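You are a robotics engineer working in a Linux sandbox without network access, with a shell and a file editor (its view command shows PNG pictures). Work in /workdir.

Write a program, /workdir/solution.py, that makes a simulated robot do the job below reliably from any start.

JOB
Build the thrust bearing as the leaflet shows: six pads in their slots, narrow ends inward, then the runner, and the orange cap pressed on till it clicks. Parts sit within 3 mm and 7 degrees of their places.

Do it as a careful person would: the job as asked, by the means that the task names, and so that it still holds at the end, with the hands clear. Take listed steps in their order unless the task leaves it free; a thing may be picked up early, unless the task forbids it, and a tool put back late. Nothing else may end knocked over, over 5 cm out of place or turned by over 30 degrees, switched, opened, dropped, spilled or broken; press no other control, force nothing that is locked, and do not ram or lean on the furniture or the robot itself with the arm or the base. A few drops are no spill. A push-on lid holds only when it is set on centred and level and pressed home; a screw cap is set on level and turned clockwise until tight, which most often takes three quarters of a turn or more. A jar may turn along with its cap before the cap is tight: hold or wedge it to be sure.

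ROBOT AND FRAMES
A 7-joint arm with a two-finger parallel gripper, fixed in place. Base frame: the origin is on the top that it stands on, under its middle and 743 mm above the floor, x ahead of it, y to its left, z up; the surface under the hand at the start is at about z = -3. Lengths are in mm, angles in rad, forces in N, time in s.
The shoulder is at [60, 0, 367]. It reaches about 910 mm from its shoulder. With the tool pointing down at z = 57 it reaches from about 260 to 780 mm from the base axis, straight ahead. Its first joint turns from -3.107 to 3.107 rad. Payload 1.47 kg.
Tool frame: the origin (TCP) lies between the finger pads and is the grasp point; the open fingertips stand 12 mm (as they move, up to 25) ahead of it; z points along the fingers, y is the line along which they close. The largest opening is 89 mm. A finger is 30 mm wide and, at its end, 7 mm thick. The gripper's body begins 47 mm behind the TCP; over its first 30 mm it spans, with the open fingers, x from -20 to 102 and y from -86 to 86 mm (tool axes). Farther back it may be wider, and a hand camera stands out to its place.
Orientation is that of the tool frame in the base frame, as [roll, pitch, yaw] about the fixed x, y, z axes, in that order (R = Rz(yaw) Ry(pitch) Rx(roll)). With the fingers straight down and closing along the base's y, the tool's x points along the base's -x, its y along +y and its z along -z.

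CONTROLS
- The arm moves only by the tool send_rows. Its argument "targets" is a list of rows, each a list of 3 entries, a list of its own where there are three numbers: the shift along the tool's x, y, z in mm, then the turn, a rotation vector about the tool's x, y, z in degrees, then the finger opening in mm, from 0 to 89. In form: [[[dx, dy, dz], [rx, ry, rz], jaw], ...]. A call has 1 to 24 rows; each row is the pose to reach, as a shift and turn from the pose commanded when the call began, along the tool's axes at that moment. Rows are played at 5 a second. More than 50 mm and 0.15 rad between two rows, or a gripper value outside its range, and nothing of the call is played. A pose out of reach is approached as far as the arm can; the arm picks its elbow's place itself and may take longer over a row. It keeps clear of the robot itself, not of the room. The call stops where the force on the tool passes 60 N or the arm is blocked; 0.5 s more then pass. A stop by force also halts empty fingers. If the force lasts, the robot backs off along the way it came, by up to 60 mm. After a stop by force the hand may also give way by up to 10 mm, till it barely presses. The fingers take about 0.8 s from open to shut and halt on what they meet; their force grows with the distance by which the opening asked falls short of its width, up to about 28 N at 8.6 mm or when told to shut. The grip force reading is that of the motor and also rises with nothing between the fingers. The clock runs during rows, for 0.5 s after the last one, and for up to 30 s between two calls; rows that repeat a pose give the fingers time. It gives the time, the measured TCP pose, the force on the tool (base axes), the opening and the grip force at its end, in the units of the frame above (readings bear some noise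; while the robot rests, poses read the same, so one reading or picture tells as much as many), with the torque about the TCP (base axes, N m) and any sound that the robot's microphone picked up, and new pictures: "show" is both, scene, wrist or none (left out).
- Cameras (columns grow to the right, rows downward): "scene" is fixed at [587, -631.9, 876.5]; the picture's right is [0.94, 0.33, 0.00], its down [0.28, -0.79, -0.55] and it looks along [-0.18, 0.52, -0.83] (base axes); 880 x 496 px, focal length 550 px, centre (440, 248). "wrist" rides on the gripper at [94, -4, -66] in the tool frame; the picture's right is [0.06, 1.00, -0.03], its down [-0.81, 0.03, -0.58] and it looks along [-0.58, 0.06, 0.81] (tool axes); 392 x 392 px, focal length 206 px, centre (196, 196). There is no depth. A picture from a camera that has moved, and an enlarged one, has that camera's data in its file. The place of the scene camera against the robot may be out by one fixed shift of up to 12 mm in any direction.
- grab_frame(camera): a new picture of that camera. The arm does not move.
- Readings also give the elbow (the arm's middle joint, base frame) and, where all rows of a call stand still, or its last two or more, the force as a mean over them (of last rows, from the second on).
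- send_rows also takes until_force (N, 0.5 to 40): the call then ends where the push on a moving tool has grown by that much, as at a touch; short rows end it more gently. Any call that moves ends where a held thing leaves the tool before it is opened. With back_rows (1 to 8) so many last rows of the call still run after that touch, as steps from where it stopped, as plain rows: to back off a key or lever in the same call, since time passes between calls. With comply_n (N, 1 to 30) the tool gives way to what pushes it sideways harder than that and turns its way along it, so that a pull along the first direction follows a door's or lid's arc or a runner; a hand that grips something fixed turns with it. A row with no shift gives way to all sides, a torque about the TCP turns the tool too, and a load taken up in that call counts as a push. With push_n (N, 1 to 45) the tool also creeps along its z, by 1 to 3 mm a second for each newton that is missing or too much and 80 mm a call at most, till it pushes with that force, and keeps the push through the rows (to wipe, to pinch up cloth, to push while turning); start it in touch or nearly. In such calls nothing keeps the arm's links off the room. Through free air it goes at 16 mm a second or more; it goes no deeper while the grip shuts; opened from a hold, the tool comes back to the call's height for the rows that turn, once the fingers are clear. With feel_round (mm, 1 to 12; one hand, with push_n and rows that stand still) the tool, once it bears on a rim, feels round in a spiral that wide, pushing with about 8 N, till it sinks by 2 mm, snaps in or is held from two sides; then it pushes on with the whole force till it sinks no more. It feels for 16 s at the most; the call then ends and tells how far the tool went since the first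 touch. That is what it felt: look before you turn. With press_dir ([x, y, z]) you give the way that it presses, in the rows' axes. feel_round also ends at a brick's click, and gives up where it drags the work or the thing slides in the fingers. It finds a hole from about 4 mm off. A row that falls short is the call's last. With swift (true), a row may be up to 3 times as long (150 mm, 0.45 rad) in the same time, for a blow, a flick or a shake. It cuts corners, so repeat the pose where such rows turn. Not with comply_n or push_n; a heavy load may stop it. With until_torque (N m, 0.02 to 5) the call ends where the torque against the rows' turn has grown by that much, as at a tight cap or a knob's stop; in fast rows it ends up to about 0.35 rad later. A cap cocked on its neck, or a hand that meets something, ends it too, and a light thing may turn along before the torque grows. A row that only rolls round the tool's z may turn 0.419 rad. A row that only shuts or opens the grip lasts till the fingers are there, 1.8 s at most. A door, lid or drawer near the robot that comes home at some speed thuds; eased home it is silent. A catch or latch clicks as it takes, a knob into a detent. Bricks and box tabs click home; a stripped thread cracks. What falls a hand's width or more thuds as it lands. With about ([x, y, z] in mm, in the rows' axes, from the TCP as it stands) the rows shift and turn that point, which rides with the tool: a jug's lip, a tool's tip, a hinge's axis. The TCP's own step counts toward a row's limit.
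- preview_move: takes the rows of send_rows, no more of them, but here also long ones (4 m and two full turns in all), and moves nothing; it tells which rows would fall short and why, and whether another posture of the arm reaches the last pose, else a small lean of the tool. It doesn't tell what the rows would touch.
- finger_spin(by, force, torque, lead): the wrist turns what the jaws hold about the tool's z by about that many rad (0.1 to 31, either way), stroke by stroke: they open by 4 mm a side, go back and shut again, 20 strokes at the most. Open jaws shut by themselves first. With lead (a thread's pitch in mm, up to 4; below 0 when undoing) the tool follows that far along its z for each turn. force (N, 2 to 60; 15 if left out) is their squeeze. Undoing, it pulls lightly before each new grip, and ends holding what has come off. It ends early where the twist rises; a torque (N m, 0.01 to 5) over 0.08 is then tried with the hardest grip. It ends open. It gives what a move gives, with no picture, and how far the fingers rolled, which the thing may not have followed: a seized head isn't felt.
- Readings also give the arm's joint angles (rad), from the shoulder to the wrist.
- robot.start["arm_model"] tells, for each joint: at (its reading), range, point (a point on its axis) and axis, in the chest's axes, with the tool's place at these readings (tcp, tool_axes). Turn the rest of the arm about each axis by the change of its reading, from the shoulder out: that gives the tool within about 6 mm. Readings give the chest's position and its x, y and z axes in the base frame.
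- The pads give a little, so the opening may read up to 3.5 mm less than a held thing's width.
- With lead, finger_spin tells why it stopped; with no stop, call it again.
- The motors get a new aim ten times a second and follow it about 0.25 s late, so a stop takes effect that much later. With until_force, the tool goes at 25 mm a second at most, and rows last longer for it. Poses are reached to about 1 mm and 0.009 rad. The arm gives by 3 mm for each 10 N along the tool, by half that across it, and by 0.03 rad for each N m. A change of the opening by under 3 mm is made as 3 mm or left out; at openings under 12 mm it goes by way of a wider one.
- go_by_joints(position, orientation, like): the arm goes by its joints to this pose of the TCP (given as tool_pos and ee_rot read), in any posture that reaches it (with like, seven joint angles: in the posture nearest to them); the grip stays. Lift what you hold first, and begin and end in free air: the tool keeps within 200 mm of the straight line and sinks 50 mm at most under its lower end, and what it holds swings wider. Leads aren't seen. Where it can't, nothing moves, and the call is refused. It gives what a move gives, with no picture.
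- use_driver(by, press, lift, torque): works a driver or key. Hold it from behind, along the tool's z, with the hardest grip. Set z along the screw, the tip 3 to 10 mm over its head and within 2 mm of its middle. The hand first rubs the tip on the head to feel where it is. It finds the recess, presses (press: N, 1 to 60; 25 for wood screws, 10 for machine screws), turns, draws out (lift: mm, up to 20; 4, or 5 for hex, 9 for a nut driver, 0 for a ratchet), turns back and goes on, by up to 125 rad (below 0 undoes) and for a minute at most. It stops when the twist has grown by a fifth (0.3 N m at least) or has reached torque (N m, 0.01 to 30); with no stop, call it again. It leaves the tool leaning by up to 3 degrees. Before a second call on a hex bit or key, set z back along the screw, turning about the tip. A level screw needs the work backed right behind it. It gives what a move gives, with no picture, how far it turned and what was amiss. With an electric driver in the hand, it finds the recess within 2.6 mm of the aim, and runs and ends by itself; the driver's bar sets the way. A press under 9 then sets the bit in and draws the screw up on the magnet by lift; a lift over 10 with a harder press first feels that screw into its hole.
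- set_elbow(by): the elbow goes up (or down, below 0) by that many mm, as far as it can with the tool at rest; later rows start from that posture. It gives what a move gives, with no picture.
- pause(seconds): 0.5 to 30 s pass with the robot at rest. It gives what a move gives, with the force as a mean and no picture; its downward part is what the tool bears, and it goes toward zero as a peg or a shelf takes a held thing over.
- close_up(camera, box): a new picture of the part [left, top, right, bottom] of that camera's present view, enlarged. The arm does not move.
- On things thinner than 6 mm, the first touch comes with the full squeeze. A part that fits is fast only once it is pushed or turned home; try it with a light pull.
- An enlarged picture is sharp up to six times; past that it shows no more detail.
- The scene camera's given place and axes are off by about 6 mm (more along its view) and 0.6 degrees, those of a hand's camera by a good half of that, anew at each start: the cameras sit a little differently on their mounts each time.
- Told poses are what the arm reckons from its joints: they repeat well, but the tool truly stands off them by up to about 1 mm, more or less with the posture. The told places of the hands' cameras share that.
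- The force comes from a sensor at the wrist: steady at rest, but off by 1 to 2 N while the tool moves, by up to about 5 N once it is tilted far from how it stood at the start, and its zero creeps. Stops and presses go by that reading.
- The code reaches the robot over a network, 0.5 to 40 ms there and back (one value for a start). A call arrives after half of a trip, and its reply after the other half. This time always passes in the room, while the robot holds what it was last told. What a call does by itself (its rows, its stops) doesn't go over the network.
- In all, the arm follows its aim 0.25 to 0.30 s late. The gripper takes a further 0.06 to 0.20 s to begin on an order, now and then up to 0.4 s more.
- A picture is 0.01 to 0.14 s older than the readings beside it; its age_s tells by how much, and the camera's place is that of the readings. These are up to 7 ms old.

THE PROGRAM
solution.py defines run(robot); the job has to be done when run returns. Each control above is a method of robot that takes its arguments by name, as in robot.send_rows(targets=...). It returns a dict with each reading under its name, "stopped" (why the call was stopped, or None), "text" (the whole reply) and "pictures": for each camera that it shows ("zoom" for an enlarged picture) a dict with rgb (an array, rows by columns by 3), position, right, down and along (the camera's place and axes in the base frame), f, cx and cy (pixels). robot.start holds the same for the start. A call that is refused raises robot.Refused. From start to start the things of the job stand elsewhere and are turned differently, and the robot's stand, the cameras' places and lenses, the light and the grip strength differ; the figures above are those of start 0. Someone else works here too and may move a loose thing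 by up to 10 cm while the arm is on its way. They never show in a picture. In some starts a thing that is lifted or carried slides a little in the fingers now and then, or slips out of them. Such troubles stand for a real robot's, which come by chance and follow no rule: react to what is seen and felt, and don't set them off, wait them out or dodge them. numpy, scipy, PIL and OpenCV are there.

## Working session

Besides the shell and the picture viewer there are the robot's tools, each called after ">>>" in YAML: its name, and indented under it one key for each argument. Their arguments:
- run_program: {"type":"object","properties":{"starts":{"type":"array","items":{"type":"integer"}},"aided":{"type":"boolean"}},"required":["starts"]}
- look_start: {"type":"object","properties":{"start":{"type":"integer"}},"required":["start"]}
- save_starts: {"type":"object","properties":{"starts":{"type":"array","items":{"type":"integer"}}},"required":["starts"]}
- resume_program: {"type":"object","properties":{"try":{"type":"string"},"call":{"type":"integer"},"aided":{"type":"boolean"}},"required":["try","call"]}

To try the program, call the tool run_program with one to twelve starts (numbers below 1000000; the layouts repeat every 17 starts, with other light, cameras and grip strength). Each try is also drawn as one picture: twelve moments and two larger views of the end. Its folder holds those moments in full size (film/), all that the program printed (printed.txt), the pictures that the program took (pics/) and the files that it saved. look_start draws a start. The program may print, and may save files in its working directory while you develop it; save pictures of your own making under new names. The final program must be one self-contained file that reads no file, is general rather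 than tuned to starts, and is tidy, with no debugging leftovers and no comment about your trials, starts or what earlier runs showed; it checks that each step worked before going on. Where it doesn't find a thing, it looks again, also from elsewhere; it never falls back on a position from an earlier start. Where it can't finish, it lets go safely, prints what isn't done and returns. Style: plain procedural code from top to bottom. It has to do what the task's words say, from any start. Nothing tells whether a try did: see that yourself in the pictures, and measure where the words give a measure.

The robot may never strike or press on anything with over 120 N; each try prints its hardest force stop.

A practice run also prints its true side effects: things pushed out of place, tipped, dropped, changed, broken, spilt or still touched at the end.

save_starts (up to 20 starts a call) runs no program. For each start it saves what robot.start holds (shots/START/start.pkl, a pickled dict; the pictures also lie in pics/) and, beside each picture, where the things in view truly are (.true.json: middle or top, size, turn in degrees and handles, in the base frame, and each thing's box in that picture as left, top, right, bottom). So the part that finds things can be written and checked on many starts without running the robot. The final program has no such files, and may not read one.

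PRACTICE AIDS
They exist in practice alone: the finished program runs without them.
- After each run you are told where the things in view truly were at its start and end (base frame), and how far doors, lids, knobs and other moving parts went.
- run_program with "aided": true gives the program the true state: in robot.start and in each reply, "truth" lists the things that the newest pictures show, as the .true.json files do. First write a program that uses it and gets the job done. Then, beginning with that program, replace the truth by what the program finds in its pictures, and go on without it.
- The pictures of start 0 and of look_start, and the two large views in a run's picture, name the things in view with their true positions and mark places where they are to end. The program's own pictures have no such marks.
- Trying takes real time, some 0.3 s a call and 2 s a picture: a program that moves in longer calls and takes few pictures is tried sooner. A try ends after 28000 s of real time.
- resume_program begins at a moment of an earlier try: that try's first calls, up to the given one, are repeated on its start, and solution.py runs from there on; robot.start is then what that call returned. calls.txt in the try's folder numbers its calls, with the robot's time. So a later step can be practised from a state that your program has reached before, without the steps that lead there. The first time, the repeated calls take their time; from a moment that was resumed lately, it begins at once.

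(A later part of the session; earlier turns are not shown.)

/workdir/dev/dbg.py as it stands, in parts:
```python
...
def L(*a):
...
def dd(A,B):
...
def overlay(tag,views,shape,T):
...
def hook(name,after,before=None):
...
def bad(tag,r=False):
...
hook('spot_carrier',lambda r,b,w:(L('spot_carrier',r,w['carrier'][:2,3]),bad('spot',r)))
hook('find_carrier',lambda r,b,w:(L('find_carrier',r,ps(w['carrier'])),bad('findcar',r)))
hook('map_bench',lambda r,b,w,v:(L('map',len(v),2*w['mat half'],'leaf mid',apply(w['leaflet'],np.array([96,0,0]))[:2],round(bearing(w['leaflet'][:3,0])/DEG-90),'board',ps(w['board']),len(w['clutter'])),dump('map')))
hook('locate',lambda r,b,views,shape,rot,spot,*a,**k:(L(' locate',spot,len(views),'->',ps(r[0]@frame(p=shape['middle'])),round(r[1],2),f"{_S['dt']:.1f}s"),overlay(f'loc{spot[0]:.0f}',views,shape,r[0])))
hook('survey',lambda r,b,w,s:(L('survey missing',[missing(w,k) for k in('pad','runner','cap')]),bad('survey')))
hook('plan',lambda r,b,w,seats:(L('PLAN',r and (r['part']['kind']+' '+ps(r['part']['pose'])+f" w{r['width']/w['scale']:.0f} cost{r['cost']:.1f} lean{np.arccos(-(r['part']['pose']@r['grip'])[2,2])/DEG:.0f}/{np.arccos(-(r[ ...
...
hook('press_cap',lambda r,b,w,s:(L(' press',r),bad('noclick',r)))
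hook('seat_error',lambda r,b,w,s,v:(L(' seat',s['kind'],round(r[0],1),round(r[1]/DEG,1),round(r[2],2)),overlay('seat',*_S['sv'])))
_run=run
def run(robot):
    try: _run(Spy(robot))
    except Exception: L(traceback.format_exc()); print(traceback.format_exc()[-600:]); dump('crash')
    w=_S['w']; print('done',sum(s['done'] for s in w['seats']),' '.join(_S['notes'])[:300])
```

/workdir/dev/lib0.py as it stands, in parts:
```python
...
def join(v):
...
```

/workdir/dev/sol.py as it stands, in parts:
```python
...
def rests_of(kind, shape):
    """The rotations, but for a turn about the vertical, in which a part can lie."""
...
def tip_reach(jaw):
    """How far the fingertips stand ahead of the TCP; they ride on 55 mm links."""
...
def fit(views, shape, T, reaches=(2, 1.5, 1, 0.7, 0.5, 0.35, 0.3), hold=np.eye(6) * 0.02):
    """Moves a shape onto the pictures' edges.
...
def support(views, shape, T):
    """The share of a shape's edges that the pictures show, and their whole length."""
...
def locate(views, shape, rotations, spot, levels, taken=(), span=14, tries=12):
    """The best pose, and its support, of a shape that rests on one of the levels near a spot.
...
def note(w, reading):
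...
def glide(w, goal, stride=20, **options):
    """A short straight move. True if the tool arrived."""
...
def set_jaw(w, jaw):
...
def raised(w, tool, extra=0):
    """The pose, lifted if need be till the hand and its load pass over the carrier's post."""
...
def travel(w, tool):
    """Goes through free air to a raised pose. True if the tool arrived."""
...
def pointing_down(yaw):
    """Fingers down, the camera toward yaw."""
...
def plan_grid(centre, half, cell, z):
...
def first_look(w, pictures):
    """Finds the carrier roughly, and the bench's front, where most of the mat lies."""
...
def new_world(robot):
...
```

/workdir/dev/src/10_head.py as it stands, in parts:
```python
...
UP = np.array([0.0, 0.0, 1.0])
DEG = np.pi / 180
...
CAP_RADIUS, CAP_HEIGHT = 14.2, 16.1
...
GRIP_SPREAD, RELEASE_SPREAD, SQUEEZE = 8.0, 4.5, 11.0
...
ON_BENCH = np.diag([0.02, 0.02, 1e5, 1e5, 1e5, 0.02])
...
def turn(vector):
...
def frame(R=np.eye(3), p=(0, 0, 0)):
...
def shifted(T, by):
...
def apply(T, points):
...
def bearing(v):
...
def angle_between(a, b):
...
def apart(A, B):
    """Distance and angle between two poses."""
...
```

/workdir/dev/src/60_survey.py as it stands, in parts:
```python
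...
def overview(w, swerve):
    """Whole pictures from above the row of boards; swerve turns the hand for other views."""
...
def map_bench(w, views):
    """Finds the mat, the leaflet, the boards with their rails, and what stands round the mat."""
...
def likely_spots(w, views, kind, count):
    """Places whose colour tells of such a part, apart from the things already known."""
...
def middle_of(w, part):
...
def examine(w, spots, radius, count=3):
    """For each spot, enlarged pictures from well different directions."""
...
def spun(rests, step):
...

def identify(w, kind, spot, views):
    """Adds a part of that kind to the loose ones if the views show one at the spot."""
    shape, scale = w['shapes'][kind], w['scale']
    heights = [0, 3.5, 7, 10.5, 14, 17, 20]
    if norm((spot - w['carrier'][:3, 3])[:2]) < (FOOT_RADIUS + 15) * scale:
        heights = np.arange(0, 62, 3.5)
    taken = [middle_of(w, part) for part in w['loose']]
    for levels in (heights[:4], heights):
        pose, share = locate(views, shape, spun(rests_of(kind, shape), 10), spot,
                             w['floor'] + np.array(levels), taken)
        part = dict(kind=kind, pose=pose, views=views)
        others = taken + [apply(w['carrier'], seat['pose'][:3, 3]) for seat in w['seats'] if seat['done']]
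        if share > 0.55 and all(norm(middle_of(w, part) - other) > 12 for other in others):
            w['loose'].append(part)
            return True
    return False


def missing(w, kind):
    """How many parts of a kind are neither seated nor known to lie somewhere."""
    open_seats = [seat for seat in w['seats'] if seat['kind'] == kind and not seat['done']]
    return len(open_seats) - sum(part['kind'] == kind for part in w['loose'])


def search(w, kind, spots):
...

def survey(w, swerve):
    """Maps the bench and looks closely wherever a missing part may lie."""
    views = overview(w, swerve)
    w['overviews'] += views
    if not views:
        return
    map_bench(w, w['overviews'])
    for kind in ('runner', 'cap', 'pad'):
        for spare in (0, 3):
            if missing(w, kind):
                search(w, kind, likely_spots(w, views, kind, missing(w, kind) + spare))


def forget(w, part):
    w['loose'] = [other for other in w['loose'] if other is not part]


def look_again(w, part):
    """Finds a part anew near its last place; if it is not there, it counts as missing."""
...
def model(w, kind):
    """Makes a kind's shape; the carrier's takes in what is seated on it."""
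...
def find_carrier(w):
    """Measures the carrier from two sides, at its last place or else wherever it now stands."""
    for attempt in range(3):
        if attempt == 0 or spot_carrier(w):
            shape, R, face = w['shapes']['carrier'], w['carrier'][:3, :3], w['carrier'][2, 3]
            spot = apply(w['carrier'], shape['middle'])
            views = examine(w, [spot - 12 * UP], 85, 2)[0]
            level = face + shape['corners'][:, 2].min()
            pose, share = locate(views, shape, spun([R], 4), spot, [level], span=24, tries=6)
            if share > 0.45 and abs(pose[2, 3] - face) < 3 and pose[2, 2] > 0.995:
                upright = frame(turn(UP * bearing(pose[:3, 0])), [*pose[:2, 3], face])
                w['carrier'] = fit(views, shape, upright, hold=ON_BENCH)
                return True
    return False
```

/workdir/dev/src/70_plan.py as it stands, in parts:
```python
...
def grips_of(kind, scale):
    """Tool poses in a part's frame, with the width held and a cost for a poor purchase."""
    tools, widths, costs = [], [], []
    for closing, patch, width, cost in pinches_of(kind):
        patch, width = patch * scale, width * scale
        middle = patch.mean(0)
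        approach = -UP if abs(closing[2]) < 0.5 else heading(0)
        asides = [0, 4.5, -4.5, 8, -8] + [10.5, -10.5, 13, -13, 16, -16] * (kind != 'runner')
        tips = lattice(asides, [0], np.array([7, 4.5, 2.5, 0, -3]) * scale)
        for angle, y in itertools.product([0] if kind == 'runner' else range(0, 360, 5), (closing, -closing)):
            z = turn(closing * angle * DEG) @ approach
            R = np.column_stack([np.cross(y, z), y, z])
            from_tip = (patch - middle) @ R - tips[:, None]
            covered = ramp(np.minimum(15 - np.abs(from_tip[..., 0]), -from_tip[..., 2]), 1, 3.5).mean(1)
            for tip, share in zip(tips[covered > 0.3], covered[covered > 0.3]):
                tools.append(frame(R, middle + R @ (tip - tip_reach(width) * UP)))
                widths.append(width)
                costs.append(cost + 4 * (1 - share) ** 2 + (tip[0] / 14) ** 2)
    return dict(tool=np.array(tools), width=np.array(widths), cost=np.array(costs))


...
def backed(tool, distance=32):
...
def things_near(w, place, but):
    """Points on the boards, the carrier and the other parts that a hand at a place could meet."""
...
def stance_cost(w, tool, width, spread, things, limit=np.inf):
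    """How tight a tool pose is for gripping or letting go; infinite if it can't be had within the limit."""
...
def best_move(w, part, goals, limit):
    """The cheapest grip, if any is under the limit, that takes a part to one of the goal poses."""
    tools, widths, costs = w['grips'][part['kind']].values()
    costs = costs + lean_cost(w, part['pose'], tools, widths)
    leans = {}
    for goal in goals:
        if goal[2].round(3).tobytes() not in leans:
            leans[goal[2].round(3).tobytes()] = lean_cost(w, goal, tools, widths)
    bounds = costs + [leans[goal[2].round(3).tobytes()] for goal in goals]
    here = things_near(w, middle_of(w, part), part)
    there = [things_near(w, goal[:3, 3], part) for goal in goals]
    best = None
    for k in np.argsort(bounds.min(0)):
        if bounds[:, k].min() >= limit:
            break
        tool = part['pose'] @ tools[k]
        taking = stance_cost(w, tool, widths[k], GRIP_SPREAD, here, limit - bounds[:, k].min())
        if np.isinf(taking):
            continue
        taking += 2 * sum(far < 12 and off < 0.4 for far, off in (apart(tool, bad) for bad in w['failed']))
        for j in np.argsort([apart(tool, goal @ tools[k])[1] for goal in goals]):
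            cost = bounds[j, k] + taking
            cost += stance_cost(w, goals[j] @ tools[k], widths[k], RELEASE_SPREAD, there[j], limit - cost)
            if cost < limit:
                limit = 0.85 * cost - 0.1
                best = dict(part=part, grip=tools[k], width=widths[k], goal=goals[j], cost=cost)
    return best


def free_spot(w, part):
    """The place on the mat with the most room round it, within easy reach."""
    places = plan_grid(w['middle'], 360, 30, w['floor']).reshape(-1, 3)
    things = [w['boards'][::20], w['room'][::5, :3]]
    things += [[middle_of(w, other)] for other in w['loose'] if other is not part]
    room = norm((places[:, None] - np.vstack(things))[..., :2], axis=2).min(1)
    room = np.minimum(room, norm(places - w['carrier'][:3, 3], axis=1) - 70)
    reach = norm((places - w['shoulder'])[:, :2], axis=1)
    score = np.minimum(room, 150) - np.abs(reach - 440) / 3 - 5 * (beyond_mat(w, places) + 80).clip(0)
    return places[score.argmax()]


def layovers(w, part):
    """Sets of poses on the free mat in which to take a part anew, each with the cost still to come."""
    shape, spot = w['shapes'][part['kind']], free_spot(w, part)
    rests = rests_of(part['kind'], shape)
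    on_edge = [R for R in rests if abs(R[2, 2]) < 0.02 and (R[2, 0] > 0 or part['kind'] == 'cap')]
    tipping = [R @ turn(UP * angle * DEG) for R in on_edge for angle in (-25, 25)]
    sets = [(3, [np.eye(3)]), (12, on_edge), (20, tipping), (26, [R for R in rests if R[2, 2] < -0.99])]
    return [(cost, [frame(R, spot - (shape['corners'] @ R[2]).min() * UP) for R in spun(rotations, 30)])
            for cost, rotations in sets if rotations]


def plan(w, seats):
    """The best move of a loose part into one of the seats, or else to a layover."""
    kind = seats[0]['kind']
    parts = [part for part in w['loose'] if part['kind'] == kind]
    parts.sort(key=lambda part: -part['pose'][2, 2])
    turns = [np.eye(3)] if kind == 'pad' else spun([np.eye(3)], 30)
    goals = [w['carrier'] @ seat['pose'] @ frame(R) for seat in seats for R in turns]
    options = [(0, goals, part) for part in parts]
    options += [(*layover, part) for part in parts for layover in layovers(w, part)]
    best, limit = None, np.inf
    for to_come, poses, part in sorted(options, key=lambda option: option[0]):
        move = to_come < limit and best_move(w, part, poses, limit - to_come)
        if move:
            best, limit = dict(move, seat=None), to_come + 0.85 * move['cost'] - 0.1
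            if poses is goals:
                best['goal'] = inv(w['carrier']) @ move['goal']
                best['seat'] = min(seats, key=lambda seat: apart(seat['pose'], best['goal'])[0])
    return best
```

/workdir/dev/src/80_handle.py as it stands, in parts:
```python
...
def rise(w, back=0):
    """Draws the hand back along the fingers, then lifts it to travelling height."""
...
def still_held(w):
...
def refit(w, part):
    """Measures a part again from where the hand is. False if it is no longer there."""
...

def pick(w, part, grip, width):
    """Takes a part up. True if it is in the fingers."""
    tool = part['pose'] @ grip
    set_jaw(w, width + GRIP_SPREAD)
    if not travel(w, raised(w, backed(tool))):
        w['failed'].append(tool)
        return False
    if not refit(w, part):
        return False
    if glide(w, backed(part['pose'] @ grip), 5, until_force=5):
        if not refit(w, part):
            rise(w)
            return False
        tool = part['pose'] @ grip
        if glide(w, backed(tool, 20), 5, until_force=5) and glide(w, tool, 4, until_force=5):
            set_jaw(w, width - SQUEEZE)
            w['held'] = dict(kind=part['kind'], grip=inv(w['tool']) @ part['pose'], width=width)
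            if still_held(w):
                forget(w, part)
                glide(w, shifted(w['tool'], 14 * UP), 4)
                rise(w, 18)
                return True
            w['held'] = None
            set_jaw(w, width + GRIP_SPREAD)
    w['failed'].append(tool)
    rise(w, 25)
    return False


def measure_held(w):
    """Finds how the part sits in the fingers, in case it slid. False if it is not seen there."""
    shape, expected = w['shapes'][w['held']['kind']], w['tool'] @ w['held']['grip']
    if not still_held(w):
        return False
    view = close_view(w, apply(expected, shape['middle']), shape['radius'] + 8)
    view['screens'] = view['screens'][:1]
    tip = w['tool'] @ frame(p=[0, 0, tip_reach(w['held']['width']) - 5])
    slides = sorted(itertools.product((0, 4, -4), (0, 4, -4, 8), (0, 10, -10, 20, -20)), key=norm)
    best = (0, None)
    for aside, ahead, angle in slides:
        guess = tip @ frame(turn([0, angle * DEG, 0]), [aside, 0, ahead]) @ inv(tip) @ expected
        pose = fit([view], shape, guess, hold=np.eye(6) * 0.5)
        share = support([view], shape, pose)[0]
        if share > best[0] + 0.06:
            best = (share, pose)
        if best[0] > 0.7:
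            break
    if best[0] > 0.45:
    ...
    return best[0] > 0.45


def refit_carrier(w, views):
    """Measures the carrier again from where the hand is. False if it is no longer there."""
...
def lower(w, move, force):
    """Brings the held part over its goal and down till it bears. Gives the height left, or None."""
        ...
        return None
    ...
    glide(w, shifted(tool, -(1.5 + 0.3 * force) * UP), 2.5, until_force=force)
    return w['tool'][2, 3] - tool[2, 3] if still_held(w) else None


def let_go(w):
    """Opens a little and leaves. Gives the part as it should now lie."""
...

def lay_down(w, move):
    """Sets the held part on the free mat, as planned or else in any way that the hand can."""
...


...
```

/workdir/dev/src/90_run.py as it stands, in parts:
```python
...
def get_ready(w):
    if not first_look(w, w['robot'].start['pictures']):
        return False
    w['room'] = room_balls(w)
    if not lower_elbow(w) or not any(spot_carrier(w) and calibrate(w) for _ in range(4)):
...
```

```bash
cd /workdir/dev; python3 - <<'EOF'
p='src/70_plan.py'; s=open(p).read()
s=s.replace("""            for tip, share in zip(tips[covered > 0.3], covered[covered > 0.3]):""","""            covered = covered if len(patch) == len(steps) else np.sqrt(covered)
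            for tip, share in zip(tips[covered > 0.38], covered[covered > 0.38]):""")
s=s.replace("""            cost = bounds[j, k] + taking
            cost += stance_cost(""","""            cost = bounds[j, k] + taking
            if cost < limit:
                cost += stance_cost(""").replace("np.abs(reach - 440) / 3","np.abs(reach - 490) / 3")
a=s.index('def plan(')
s=s[:a]+'''def leads_on(w, part, pose, to_come):
    """Whether a part laid in that pose could be taken on to a more useful one."""
    later = dict(w, loose=[other for other in w['loose'] if other is not part])
    better = [poses for cost, poses in layovers(w, part) if cost < to_come]
    return not better or any(best_move(later, dict(part, pose=pose), poses, 8) for poses in better)


'''+s[a:]
s=s.replace("""        if move:
            best, limit""","""        while move and not leads_on(w, part, move['goal'], to_come):
            poses = [pose for pose in poses if pose is not move['goal']]
            move = poses and best_move(w, part, poses, limit - to_come)
        if move:
            best, limit""").replace("(12, on_edge), (20, tipping), (26,","(14, on_edge), (22, tipping), (30,")
open(p,'w').write(s)

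p='src/60_survey.py'; s=open(p).read()
a=s.index('def identify('); b=s.index('def missing(')
s=s[:a]+'''def in_seat(w, seat, pose):
    place = w['carrier'] @ seat['pose']
    distance, angle = apart(pose, place)
    return distance < 2.2 and (angle if seat['kind'] == 'pad' else angle_between(pose[:3, 2], UP)) < 5.5 * DEG


def mark(w, seat, done):
    seat['done'] = done
    model(w, 'carrier')


def identify(w, kind, spot, views, heights=(0, 3.5, 7, 10.5, 14, 19)):
    """Takes note of a part of that kind, as loose or seated, if the views show one at the spot."""
    shape = w['shapes'][kind]
    taken = [middle_of(w, part) for part in w['loose'] if part['kind'] == kind]
    seats = [seat for seat in w['seats'] if seat['kind'] == kind]
    taken += [apply(w['carrier'] @ seat['pose'], shape['middle']) for seat in seats if seat['done']]
    pose, share = locate(views, shape, spun(rests_of(kind, shape), 10), spot, w['floor'] + np.array(heights), taken)
    part = dict(kind=kind, pose=pose, views=views)
    if share > 0.56 and all(norm(middle_of(w, part) - place) > 12 for place in taken):
        for seat in seats:
            if in_seat(w, seat, pose):
                return mark(w, seat, True)
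        w['loose'].append(part)


'''+s[b:]
a=s.index('def survey('); b=s.index('def forget(')
s=s[:a]+'''def search_carrier(w, kind):
    """Looks for a missing part on the carrier and against it, where its colour doesn't stand out."""
    centre = w['carrier'][:3, 3]
    views = examine(w, [centre + 10 * UP], 85)[0]
    spots = plan_grid(centre, 78, 26, centre[2]).reshape(-1, 3)
    for spot in sorted(spots, key=lambda spot: norm(spot - centre))[:37]:
        if missing(w, kind):
            identify(w, kind, spot, views, np.arange(0, 90 if kind == 'cap' else 56, 4))


def survey(w, kind, swerve):
    """Maps the bench and looks closely wherever a missing part, above all one of that kind, may lie."""
    views = overview(w, swerve)
    if views:
        w['overviews'] = w['overviews'][-7:] + views
        map_bench(w, w['overviews'])
        for wanted, spare in itertools.product(('runner', 'cap', 'pad'), (0, 3)):
            if missing(w, wanted):
                search(w, wanted, likely_spots(w, views, wanted, missing(w, wanted) + spare))
    if find_carrier(w) and missing(w, kind):
        search_carrier(w, kind)


'''+s[b:]
s=s.replace("""                w['carrier'] = fit(views, shape, upright, hold=ON_BENCH)
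                return True
    return False
""","""                w['carrier'] = fit(views, shape, upright, hold=ON_BENCH)
                return views
    return []
""").replace('''"""Measures the carrier from two sides, at its last place or else wherever it now stands."""''','''"""Measures the carrier at its last place, or else wherever it now stands. Gives the views."""''').replace("[spot - 12 * UP], 85, 2)","[spot - 12 * UP], 78)")
open(p,'w').write(s)

p='src/80_handle.py'; s=open(p).read()
a=s.index('def pick('); b=s.index('def measure_held(')
s=s[:a]+'''def reach_for(w, part, grip):
    """Brings the open fingers round a part, measuring it again on the way. True if they got there."""
    if not travel(w, raised(w, backed(part['pose'] @ grip))) or not refit(w, part):
        return False
    if not glide(w, backed(part['pose'] @ grip), 5, until_force=5) or not refit(w, part):
        return False
    return all(glide(w, backed(part['pose'] @ grip, back), 4, until_force=5) for back in (20, 0))


def pick(w, part, grip, width):
    """Takes a part up. True if it came away in the fingers."""
    set_jaw(w, width + GRIP_SPREAD)
    if reach_for(w, part, grip):
        set_jaw(w, width - SQUEEZE)
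        start = w['tool']
        w['held'] = dict(kind=part['kind'], grip=inv(start) @ part['pose'], width=width)
        if still_held(w) and glide(w, shifted(start, 14 * UP), 4, until_force=8):
            forget(w, part)
            rise(w, 18)
            return True
        if still_held(w):
            glide(w, start, 4, until_force=15)
        w['held'] = None
        set_jaw(w, width + GRIP_SPREAD)
    w['failed'].append(part['pose'] @ grip)
    rise(w, 25)
    return False


'''+s[b:]
s=s.replace("""    return w['tool'][2, 3] - tool[2, 3] if still_held(w) else None
""","""    return w['tool'][2, 3] - tool[2, 3] if w['reading']['stopped'] and still_held(w) else None
""")
a=s.index('def lay_down(')
s=s[:a]+'''def ways_down(w, move):
    """The planned way to set the held part on the free mat, then any others that the hand can go."""
    if not move['seat']:
        yield move
    for _, poses in layovers(w, w['held']):
        things = things_near(w, poses[0][:3, 3], None)
        tools = [pose @ inv(w['held']['grip']) for pose in poses]
        costs = [stance_cost(w, tool, w['held']['width'], 2, things) + 0.1 * apart(w['tool'], tool)[1]
                 for tool in tools]
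        yield from (dict(seat=None, goal=poses[k]) for k in np.argsort(costs)[:2] if np.isfinite(costs[k]))


def lay_down(w, move):
    """Sets the held part on the free mat; in the last resort just as it hangs, by touch."""
    for way in ways_down(w, move):
        if not still_held(w) or lower(w, way, 4) is not None:
            break
        rise(w)
    else:
        offset = free_spot(w, None) - (w['tool'] @ w['held']['grip'])[:3, 3]
        travel(w, raised(w, shifted(w['tool'], offset)))
        glide(w, shifted(w['tool'], (w['floor'] - w['tool'][2, 3]) * UP), 5, until_force=4)
    if still_held(w):
        w['loose'].append(let_go(w))
        look_again(w, w['loose'][-1])


def insert(w, move):
    """Lowers the held part into its seat and lets go. True if it went in."""
    for attempt in range(4):
        left = lower(w, move, 10)
        if left is not None and -2.5 < left < (9.5 * w['scale'] if move['seat']['kind'] == 'cap' else 2):
            let_go(w)
            return True
        rise(w)
        if not still_held(w) or (left is None and attempt > 1) or not find_carrier(w):
            break
    return False


def press_cap(w, seat):
    """Presses on the cap's middle with shut fingers."""
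    set_jaw(w, 0)
    R = pointing_down(bearing(w['tool'][:3, 0]))
    height = seat['pose'][2, 3] + CAP_HEIGHT * w['scale'] + tip_reach(0)
    if not travel(w, frame(R, w['carrier'][:3, 3] + (height + 25) * UP)) or not refit_carrier(w, []):
        return False
    glide(w, frame(R, w['carrier'][:3, 3] + (height - 3) * UP), 3, until_force=6)
    heard = w['reading']['text']
    heard += note(w, w['robot'].send_rows(targets=[[[0, 0, 0], [0, 0, 0], 0]] * 15, push_n=45))['text']
    glide(w, shifted(w['tool'], 45 * UP), 5)
    return 'click' in heard


def sits_well(w, seat, views):
    shape = w['shapes'][seat['kind']]
    pose = fit(views, shape, w['carrier'] @ seat['pose'], hold=np.eye(6) * 0.5)
    return support(views, shape, pose)[0] > 0.45 and in_seat(w, seat, pose)


def check_seat(w, seat):
    """Looks whether a part just put in sits right; if that is in doubt, finds out how it lies."""
    views = []
    if refit_carrier(w, views) and sits_well(w, seat, views):
        mark(w, seat, True)
    elif find_carrier(w):
        search(w, seat['kind'], [apply(w['carrier'] @ seat['pose'], w['shapes'][seat['kind']]['middle'])])


'''
open(p,'w').write(s)

p='src/90_run.py'; s=open(p).read()
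s=s.replace("""    if not first_look(w, w['robot'].start['pictures']):
        return False
""","""    pictures = w['robot'].start['pictures']
    for angle in (0, -60, -60, -60, 0):
        if first_look(w, pictures):
            break
        glide(w, w['tool'] @ frame(turn(UP * angle * DEG * np.sign(w['arm']['at'][6]))), show='both')
        pictures = w['reading']['pictures']
    else:
        return False
""")
a=s.index('def run(')
s=s[:a]+'''def next_seats(w):
    """The open seats of the leaflet's first unfinished step."""
    todo = [seat for seat in w['seats'] if not seat['done']]
    return [seat for seat in todo if seat['step'] == todo[0]['step']]


def inspect(w, kind):
    """Checks from several sides that the seated parts of a kind all still sit right."""
    views = find_carrier(w)
    for seat in w['seats']:
        if seat['kind'] == kind and not (views and sits_well(w, seat, views)):
            mark(w, seat, False)
            check_seat(w, seat)


def make_move(w, move):
    if not pick(w, move['part'], move['grip'], move['width']):
        look_again(w, move['part'])
    elif move['seat'] and insert(w, move):
        if move['seat']['kind'] == 'cap':
            press_cap(w, move['seat'])
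        check_seat(w, move['seat'])
    else:
        lay_down(w, move)
    w['held'] = None


def build(w):
    swerves, setbacks, lost = itertools.cycle((0, 35, -35, 70, -70)), 0, 0
    for _ in range(45):
        below = dict(runner='pad', cap='runner').get(next_seats(w)[0]['kind']) if next_seats(w) else 'cap'
        if below:
            inspect(w, below)
        if not next_seats(w) or setbacks > 4:
            return
        kind = next_seats(w)[0]['kind']
        if missing(w, kind) > lost:
            set_jaw(w, 89)
            survey(w, kind, next(swerves) * DEG)
            lost = missing(w, kind)
        move = next_seats(w) and plan(w, next_seats(w))
        if move:
            make_move(w, move)
        elif next_seats(w):
            w['loose'], lost, setbacks = [], 0, setbacks + 1


def run(robot):
    w = new_world(robot)
    if not get_ready(w):
        print('Nothing is done: the carrier could not be found and measured.')
        return
    build(w)
    travel(w, w['rest'])
    todo = [seat['kind'] for seat in w['seats'] if not seat['done']]
    print('Not in place: ' + ', '.join(todo) + '.' if todo else 'The bearing is built.')
'''
open(p,'w').write(s)
p='dbg.py'; s=open(p).read()
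a=s.index("hook('seat_error'"); b=s.index('_run=run')
s=s[:a]+'''hook('sits_well',lambda r,b,w,s,v:(L(' seat',r,s['kind'],dd(w['carrier']@s['pose'],_S['sv'][2]),round(_S['sup'][0],2)),bad('seat',r),r or overlay('seat',*_S['sv'])))
'''+s[b:]
s=s.replace("lambda r,b,w,s:(L('survey","lambda r,b,w,k,s:(L('survey").replace("L('find_carrier',r,","L('find_carrier',len(r),")
open(p,'w').write(s)
EOF
python3 build.py dbg; cd ..; export OMP_NUM_THREADS=1 OPENBLAS_NUM_THREADS=1; time python3 dev/t4.py
```

```text
Traceback (most recent call last):
  File "/workdir/dev/t4.py", line 5, in <module>
    w=world('runs/014_start8/d268_plan.pkl')
  File "/workdir/dev/data.py", line 13, in world
    w['grips']={k:sol.grips_of(k,w['scale']) for k in ('pad','runner','cap')}
                  ~~~~~~~~~~~~^^^^^^^^^^^^^^
  File "/workdir/dev/sol.py", line 1153, in grips_of
    covered = covered if len(patch) == len(steps) else np.sqrt(covered)
                                           ^^^^^
NameError: name 'steps' is not defined. Did you mean: 'tips'?

real	0m0.384s
user	0m0.316s
sys	0m0.060s
```

>>> run_program:
  starts: [8,2,11]

```text
start 8: the program ran to its end; ended at 71 s after 38 calls; force stops 0; side effects: none; picture: runs/015_start8/film.png
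truly, at the start (base frame, mm): pad carrier middle [417.0, -188.0, 37.0], turned 125.0 degrees; thrust pad middle [613.0, -352.0, 5.0], turned -11.0 degrees; thrust pad middle [520.0, -430.0, 16.0], turned -51.0 degrees; thrust pad middle [340.0, 85.0, 5.0], turned 151.0 degrees; thrust pad middle [516.0, -322.0, 16.0], turned 129.0 degrees; thrust pad middle [466.0, -364.0, 16.0], turned 129.0 degrees; thrust pad middle [421.0, -327.0, 8.0], turned 44.0 degrees; carbon runner middle [268.0, -90.0, 21.0], turned 33.0 degrees; orange keeper cap middle [325.0, -7.0, 12.0], turned 77.0 degrees; runner board middle [277.0, -70.0, -1.0], turned 132.0 degrees; thrust bearing leaflet middle [636.0, -94.0, 126.0], turned -51.0 degrees; valve strainer middle [440.0, 224.0, 34.0], turned -14.0 degrees
truly, at the end (base frame, mm): pad carrier middle [351.0, -227.0, 37.0], turned 124.0 degrees; thrust pad middle [613.0, -352.0, 5.0], turned -11.0 degrees; thrust pad middle [520.0, -430.0, 16.0], turned -51.0 degrees; thrust pad middle [340.0, 85.0, 5.0], turned 151.0 degrees; thrust pad middle [516.0, -322.0, 16.0], turned 129.0 degrees; thrust pad middle [466.0, -364.0, 16.0], turned 129.0 degrees; thrust pad middle [421.0, -327.0, 8.0], turned 44.0 degrees; carbon runner middle [268.0, -90.0, 21.0], turned 33.0 degrees; orange keeper cap middle [325.0, -7.0, 12.0], turned 77.0 degrees; runner board middle [277.0, -70.0, -1.0], turned 132.0 degrees; pad board middle [493.0, -397.0, 3.0], turned 129.0 degrees; thrust bearing leaflet middle [636.0, -94.0, 126.0], turned -51.0 degrees
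nt call last):
  File "solution.py", line 1627, in run
    try: _run(Spy(robot))
         ~~~~^^^^^^^^^^^^
  File "solution.py", line 1556, in run
    if not get_ready(w):
           ~~~~~~~~~^^^
  File "solution.py", line 1503, in get_ready
    w['grips'] = {kind: grips_of(kind, scale) for kind in ('pad', 'runner', 'cap')}
                        ~~~~~~~~^^^^^^^^^^^^^
  File "solution.py", line 1153, in grips_of
    covered = covered if len(patch) == len(steps) else np.sqrt(covered)
                                           ^^^^^
NameError: name 'steps' is not defined. Did you mean: 'tips'?

done 0 cal

start 2: the program ran to its end; ended at 42 s after 20 calls; force stops 0; side effects: none; picture: runs/015_start2/film.png
truly, at the start (base frame, mm): pad carrier middle [452.0, 227.0, 35.0], turned 0.0 degrees; thrust pad middle [159.0, 143.0, 5.0], turned -52.0 degrees; thrust pad middle [269.0, 228.0, 12.0], turned -73.0 degrees; thrust pad middle [260.0, 137.0, 13.0], turned -130.0 degrees; thrust pad middle [203.0, 289.0, 13.0], turned 4.0 degrees; thrust pad middle [316.0, 228.0, 14.0], turned -3.0 degrees; thrust pad middle [334.0, 357.0, 2.0], turned 153.0 degrees; carbon runner middle [653.0, 238.0, 17.0], turned 85.0 degrees; orange keeper cap middle [750.0, 245.0, 4.0], turned 111.0 degrees; thrust bearing leaflet middle [415.0, 528.0, 123.0], turned -1.0 degrees; pad board middle [274.0, 230.0, 1.0], turned -3.0 degrees; valve strainer middle [142.0, 569.0, 30.0], turned -37.0 degrees
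truly, at the end (base frame, mm): pad carrier middle [452.0, 227.0, 35.0], turned 0.0 degrees; thrust pad middle [159.0, 143.0, 5.0], turned -52.0 degrees; thrust pad middle [269.0, 228.0, 12.0], turned -73.0 degrees; thrust pad middle [260.0, 137.0, 13.0], turned -130.0 degrees; thrust pad middle [203.0, 289.0, 13.0], turned 4.0 degrees; thrust pad middle [316.0, 228.0, 14.0], turned -3.0 degrees; thrust pad middle [334.0, 357.0, 2.0], turned 153.0 degrees; carbon runner middle [653.0, 238.0, 17.0], turned 85.0 degrees; orange keeper cap middle [750.0, 245.0, 4.0], turned 111.0 degrees; pad board middle [274.0, 230.0, 1.0], turned -3.0 degrees; runner board middle [648.0, 202.0, -4.0], turned -7.0 degrees; thrust bearing leaflet middle [415.0, 528.0, 123.0], turned -1.0 degrees; blue work shorts middle [883.0, 322.0, 25.0], its own corners (two of the hem, then the upper outer ends) [[870.0, 274.0, -8.0], [989.0, 275.0, -8.0], [1005.0, 384.0, -5.0], [857.0, 415.0, -7.0]], the middle of its top edge [960.0, 340.0, -8.0], 18% lying open
nt call last):
  File "solution.py", line 1627, in run
    try: _run(Spy(robot))
         ~~~~^^^^^^^^^^^^
  File "solution.py", line 1556, in run
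    if not get_ready(w):
           ~~~~~~~~~^^^
  File "solution.py", line 1503, in get_ready
    w['grips'] = {kind: grips_of(kind, scale) for kind in ('pad', 'runner', 'cap')}
                        ~~~~~~~~^^^^^^^^^^^^^
  File "solution.py", line 1153, in grips_of
    covered = covered if len(patch) == len(steps) else np.sqrt(covered)
                                           ^^^^^
NameError: name 'steps' is not defined. Did you mean: 'tips'?

done 0

start 11: the program ran to its end; ended at 29 s after 20 calls; force stops 0; side effects: none; picture: runs/015_start11/film.png
truly, at the start (base frame, mm): pad carrier middle [435.0, -57.0, 39.0], turned -25.0 degrees; thrust pad middle [226.0, -27.0, 9.0], turned -77.0 degrees; thrust pad middle [273.0, 44.0, 18.0], turned -171.0 degrees; thrust pad middle [330.0, 84.0, 18.0], turned -159.0 degrees; thrust pad middle [351.0, 169.0, 8.0], turned -33.0 degrees; thrust pad middle [334.0, 39.0, 19.0], turned 138.0 degrees; thrust pad middle [448.0, 72.0, 9.0], turned -115.0 degrees; carbon runner middle [648.0, -127.0, 24.0], turned -117.0 degrees; orange keeper cap middle [630.0, -273.0, 5.0], turned 35.0 degrees; runner board middle [584.0, -158.0, 3.0], turned -40.0 degrees; pad board middle [304.0, 65.0, 7.0], turned -42.0 degrees
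truly, at the end (base frame, mm): pad carrier middle [435.0, -57.0, 39.0], turned -25.0 degrees; thrust pad middle [226.0, -27.0, 9.0], turned -77.0 degrees; thrust pad middle [273.0, 44.0, 18.0], turned -171.0 degrees; thrust pad middle [330.0, 84.0, 18.0], turned -159.0 degrees; thrust pad middle [351.0, 169.0, 8.0], turned -33.0 degrees; thrust pad middle [334.0, 39.0, 19.0], turned 138.0 degrees; thrust pad middle [448.0, 72.0, 9.0], turned -115.0 degrees; carbon runner middle [648.0, -127.0, 24.0], turned -117.0 degrees; orange keeper cap middle [630.0, -273.0, 5.0], turned 35.0 degrees; pad board middle [304.0, 65.0, 7.0], turned -42.0 degrees; runner board middle [584.0, -158.0, 3.0], turned -40.0 degrees; thrust bearing leaflet middle [686.0, 99.0, 130.0], turned -39.0 degrees; valve strainer middle [429.0, 346.0, 35.0], turned 8.0 degrees
nt call last):
  File "solution.py", line 1627, in run
    try: _run(Spy(robot))
         ~~~~^^^^^^^^^^^^
  File "solution.py", line 1556, in run
    if not get_ready(w):
           ~~~~~~~~~^^^
  File "solution.py", line 1503, in get_ready
    w['grips'] = {kind: grips_of(kind, scale) for kind in ('pad', 'runner', 'cap')}
                        ~~~~~~~~^^^^^^^^^^^^^
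  File "solution.py", line 1153, in grips_of
    covered = covered if len(patch) == len(steps) else np.sqrt(covered)
                                           ^^^^^
NameError: name 'steps' is not defined. Did you mean: 'tips'?

done 0
```

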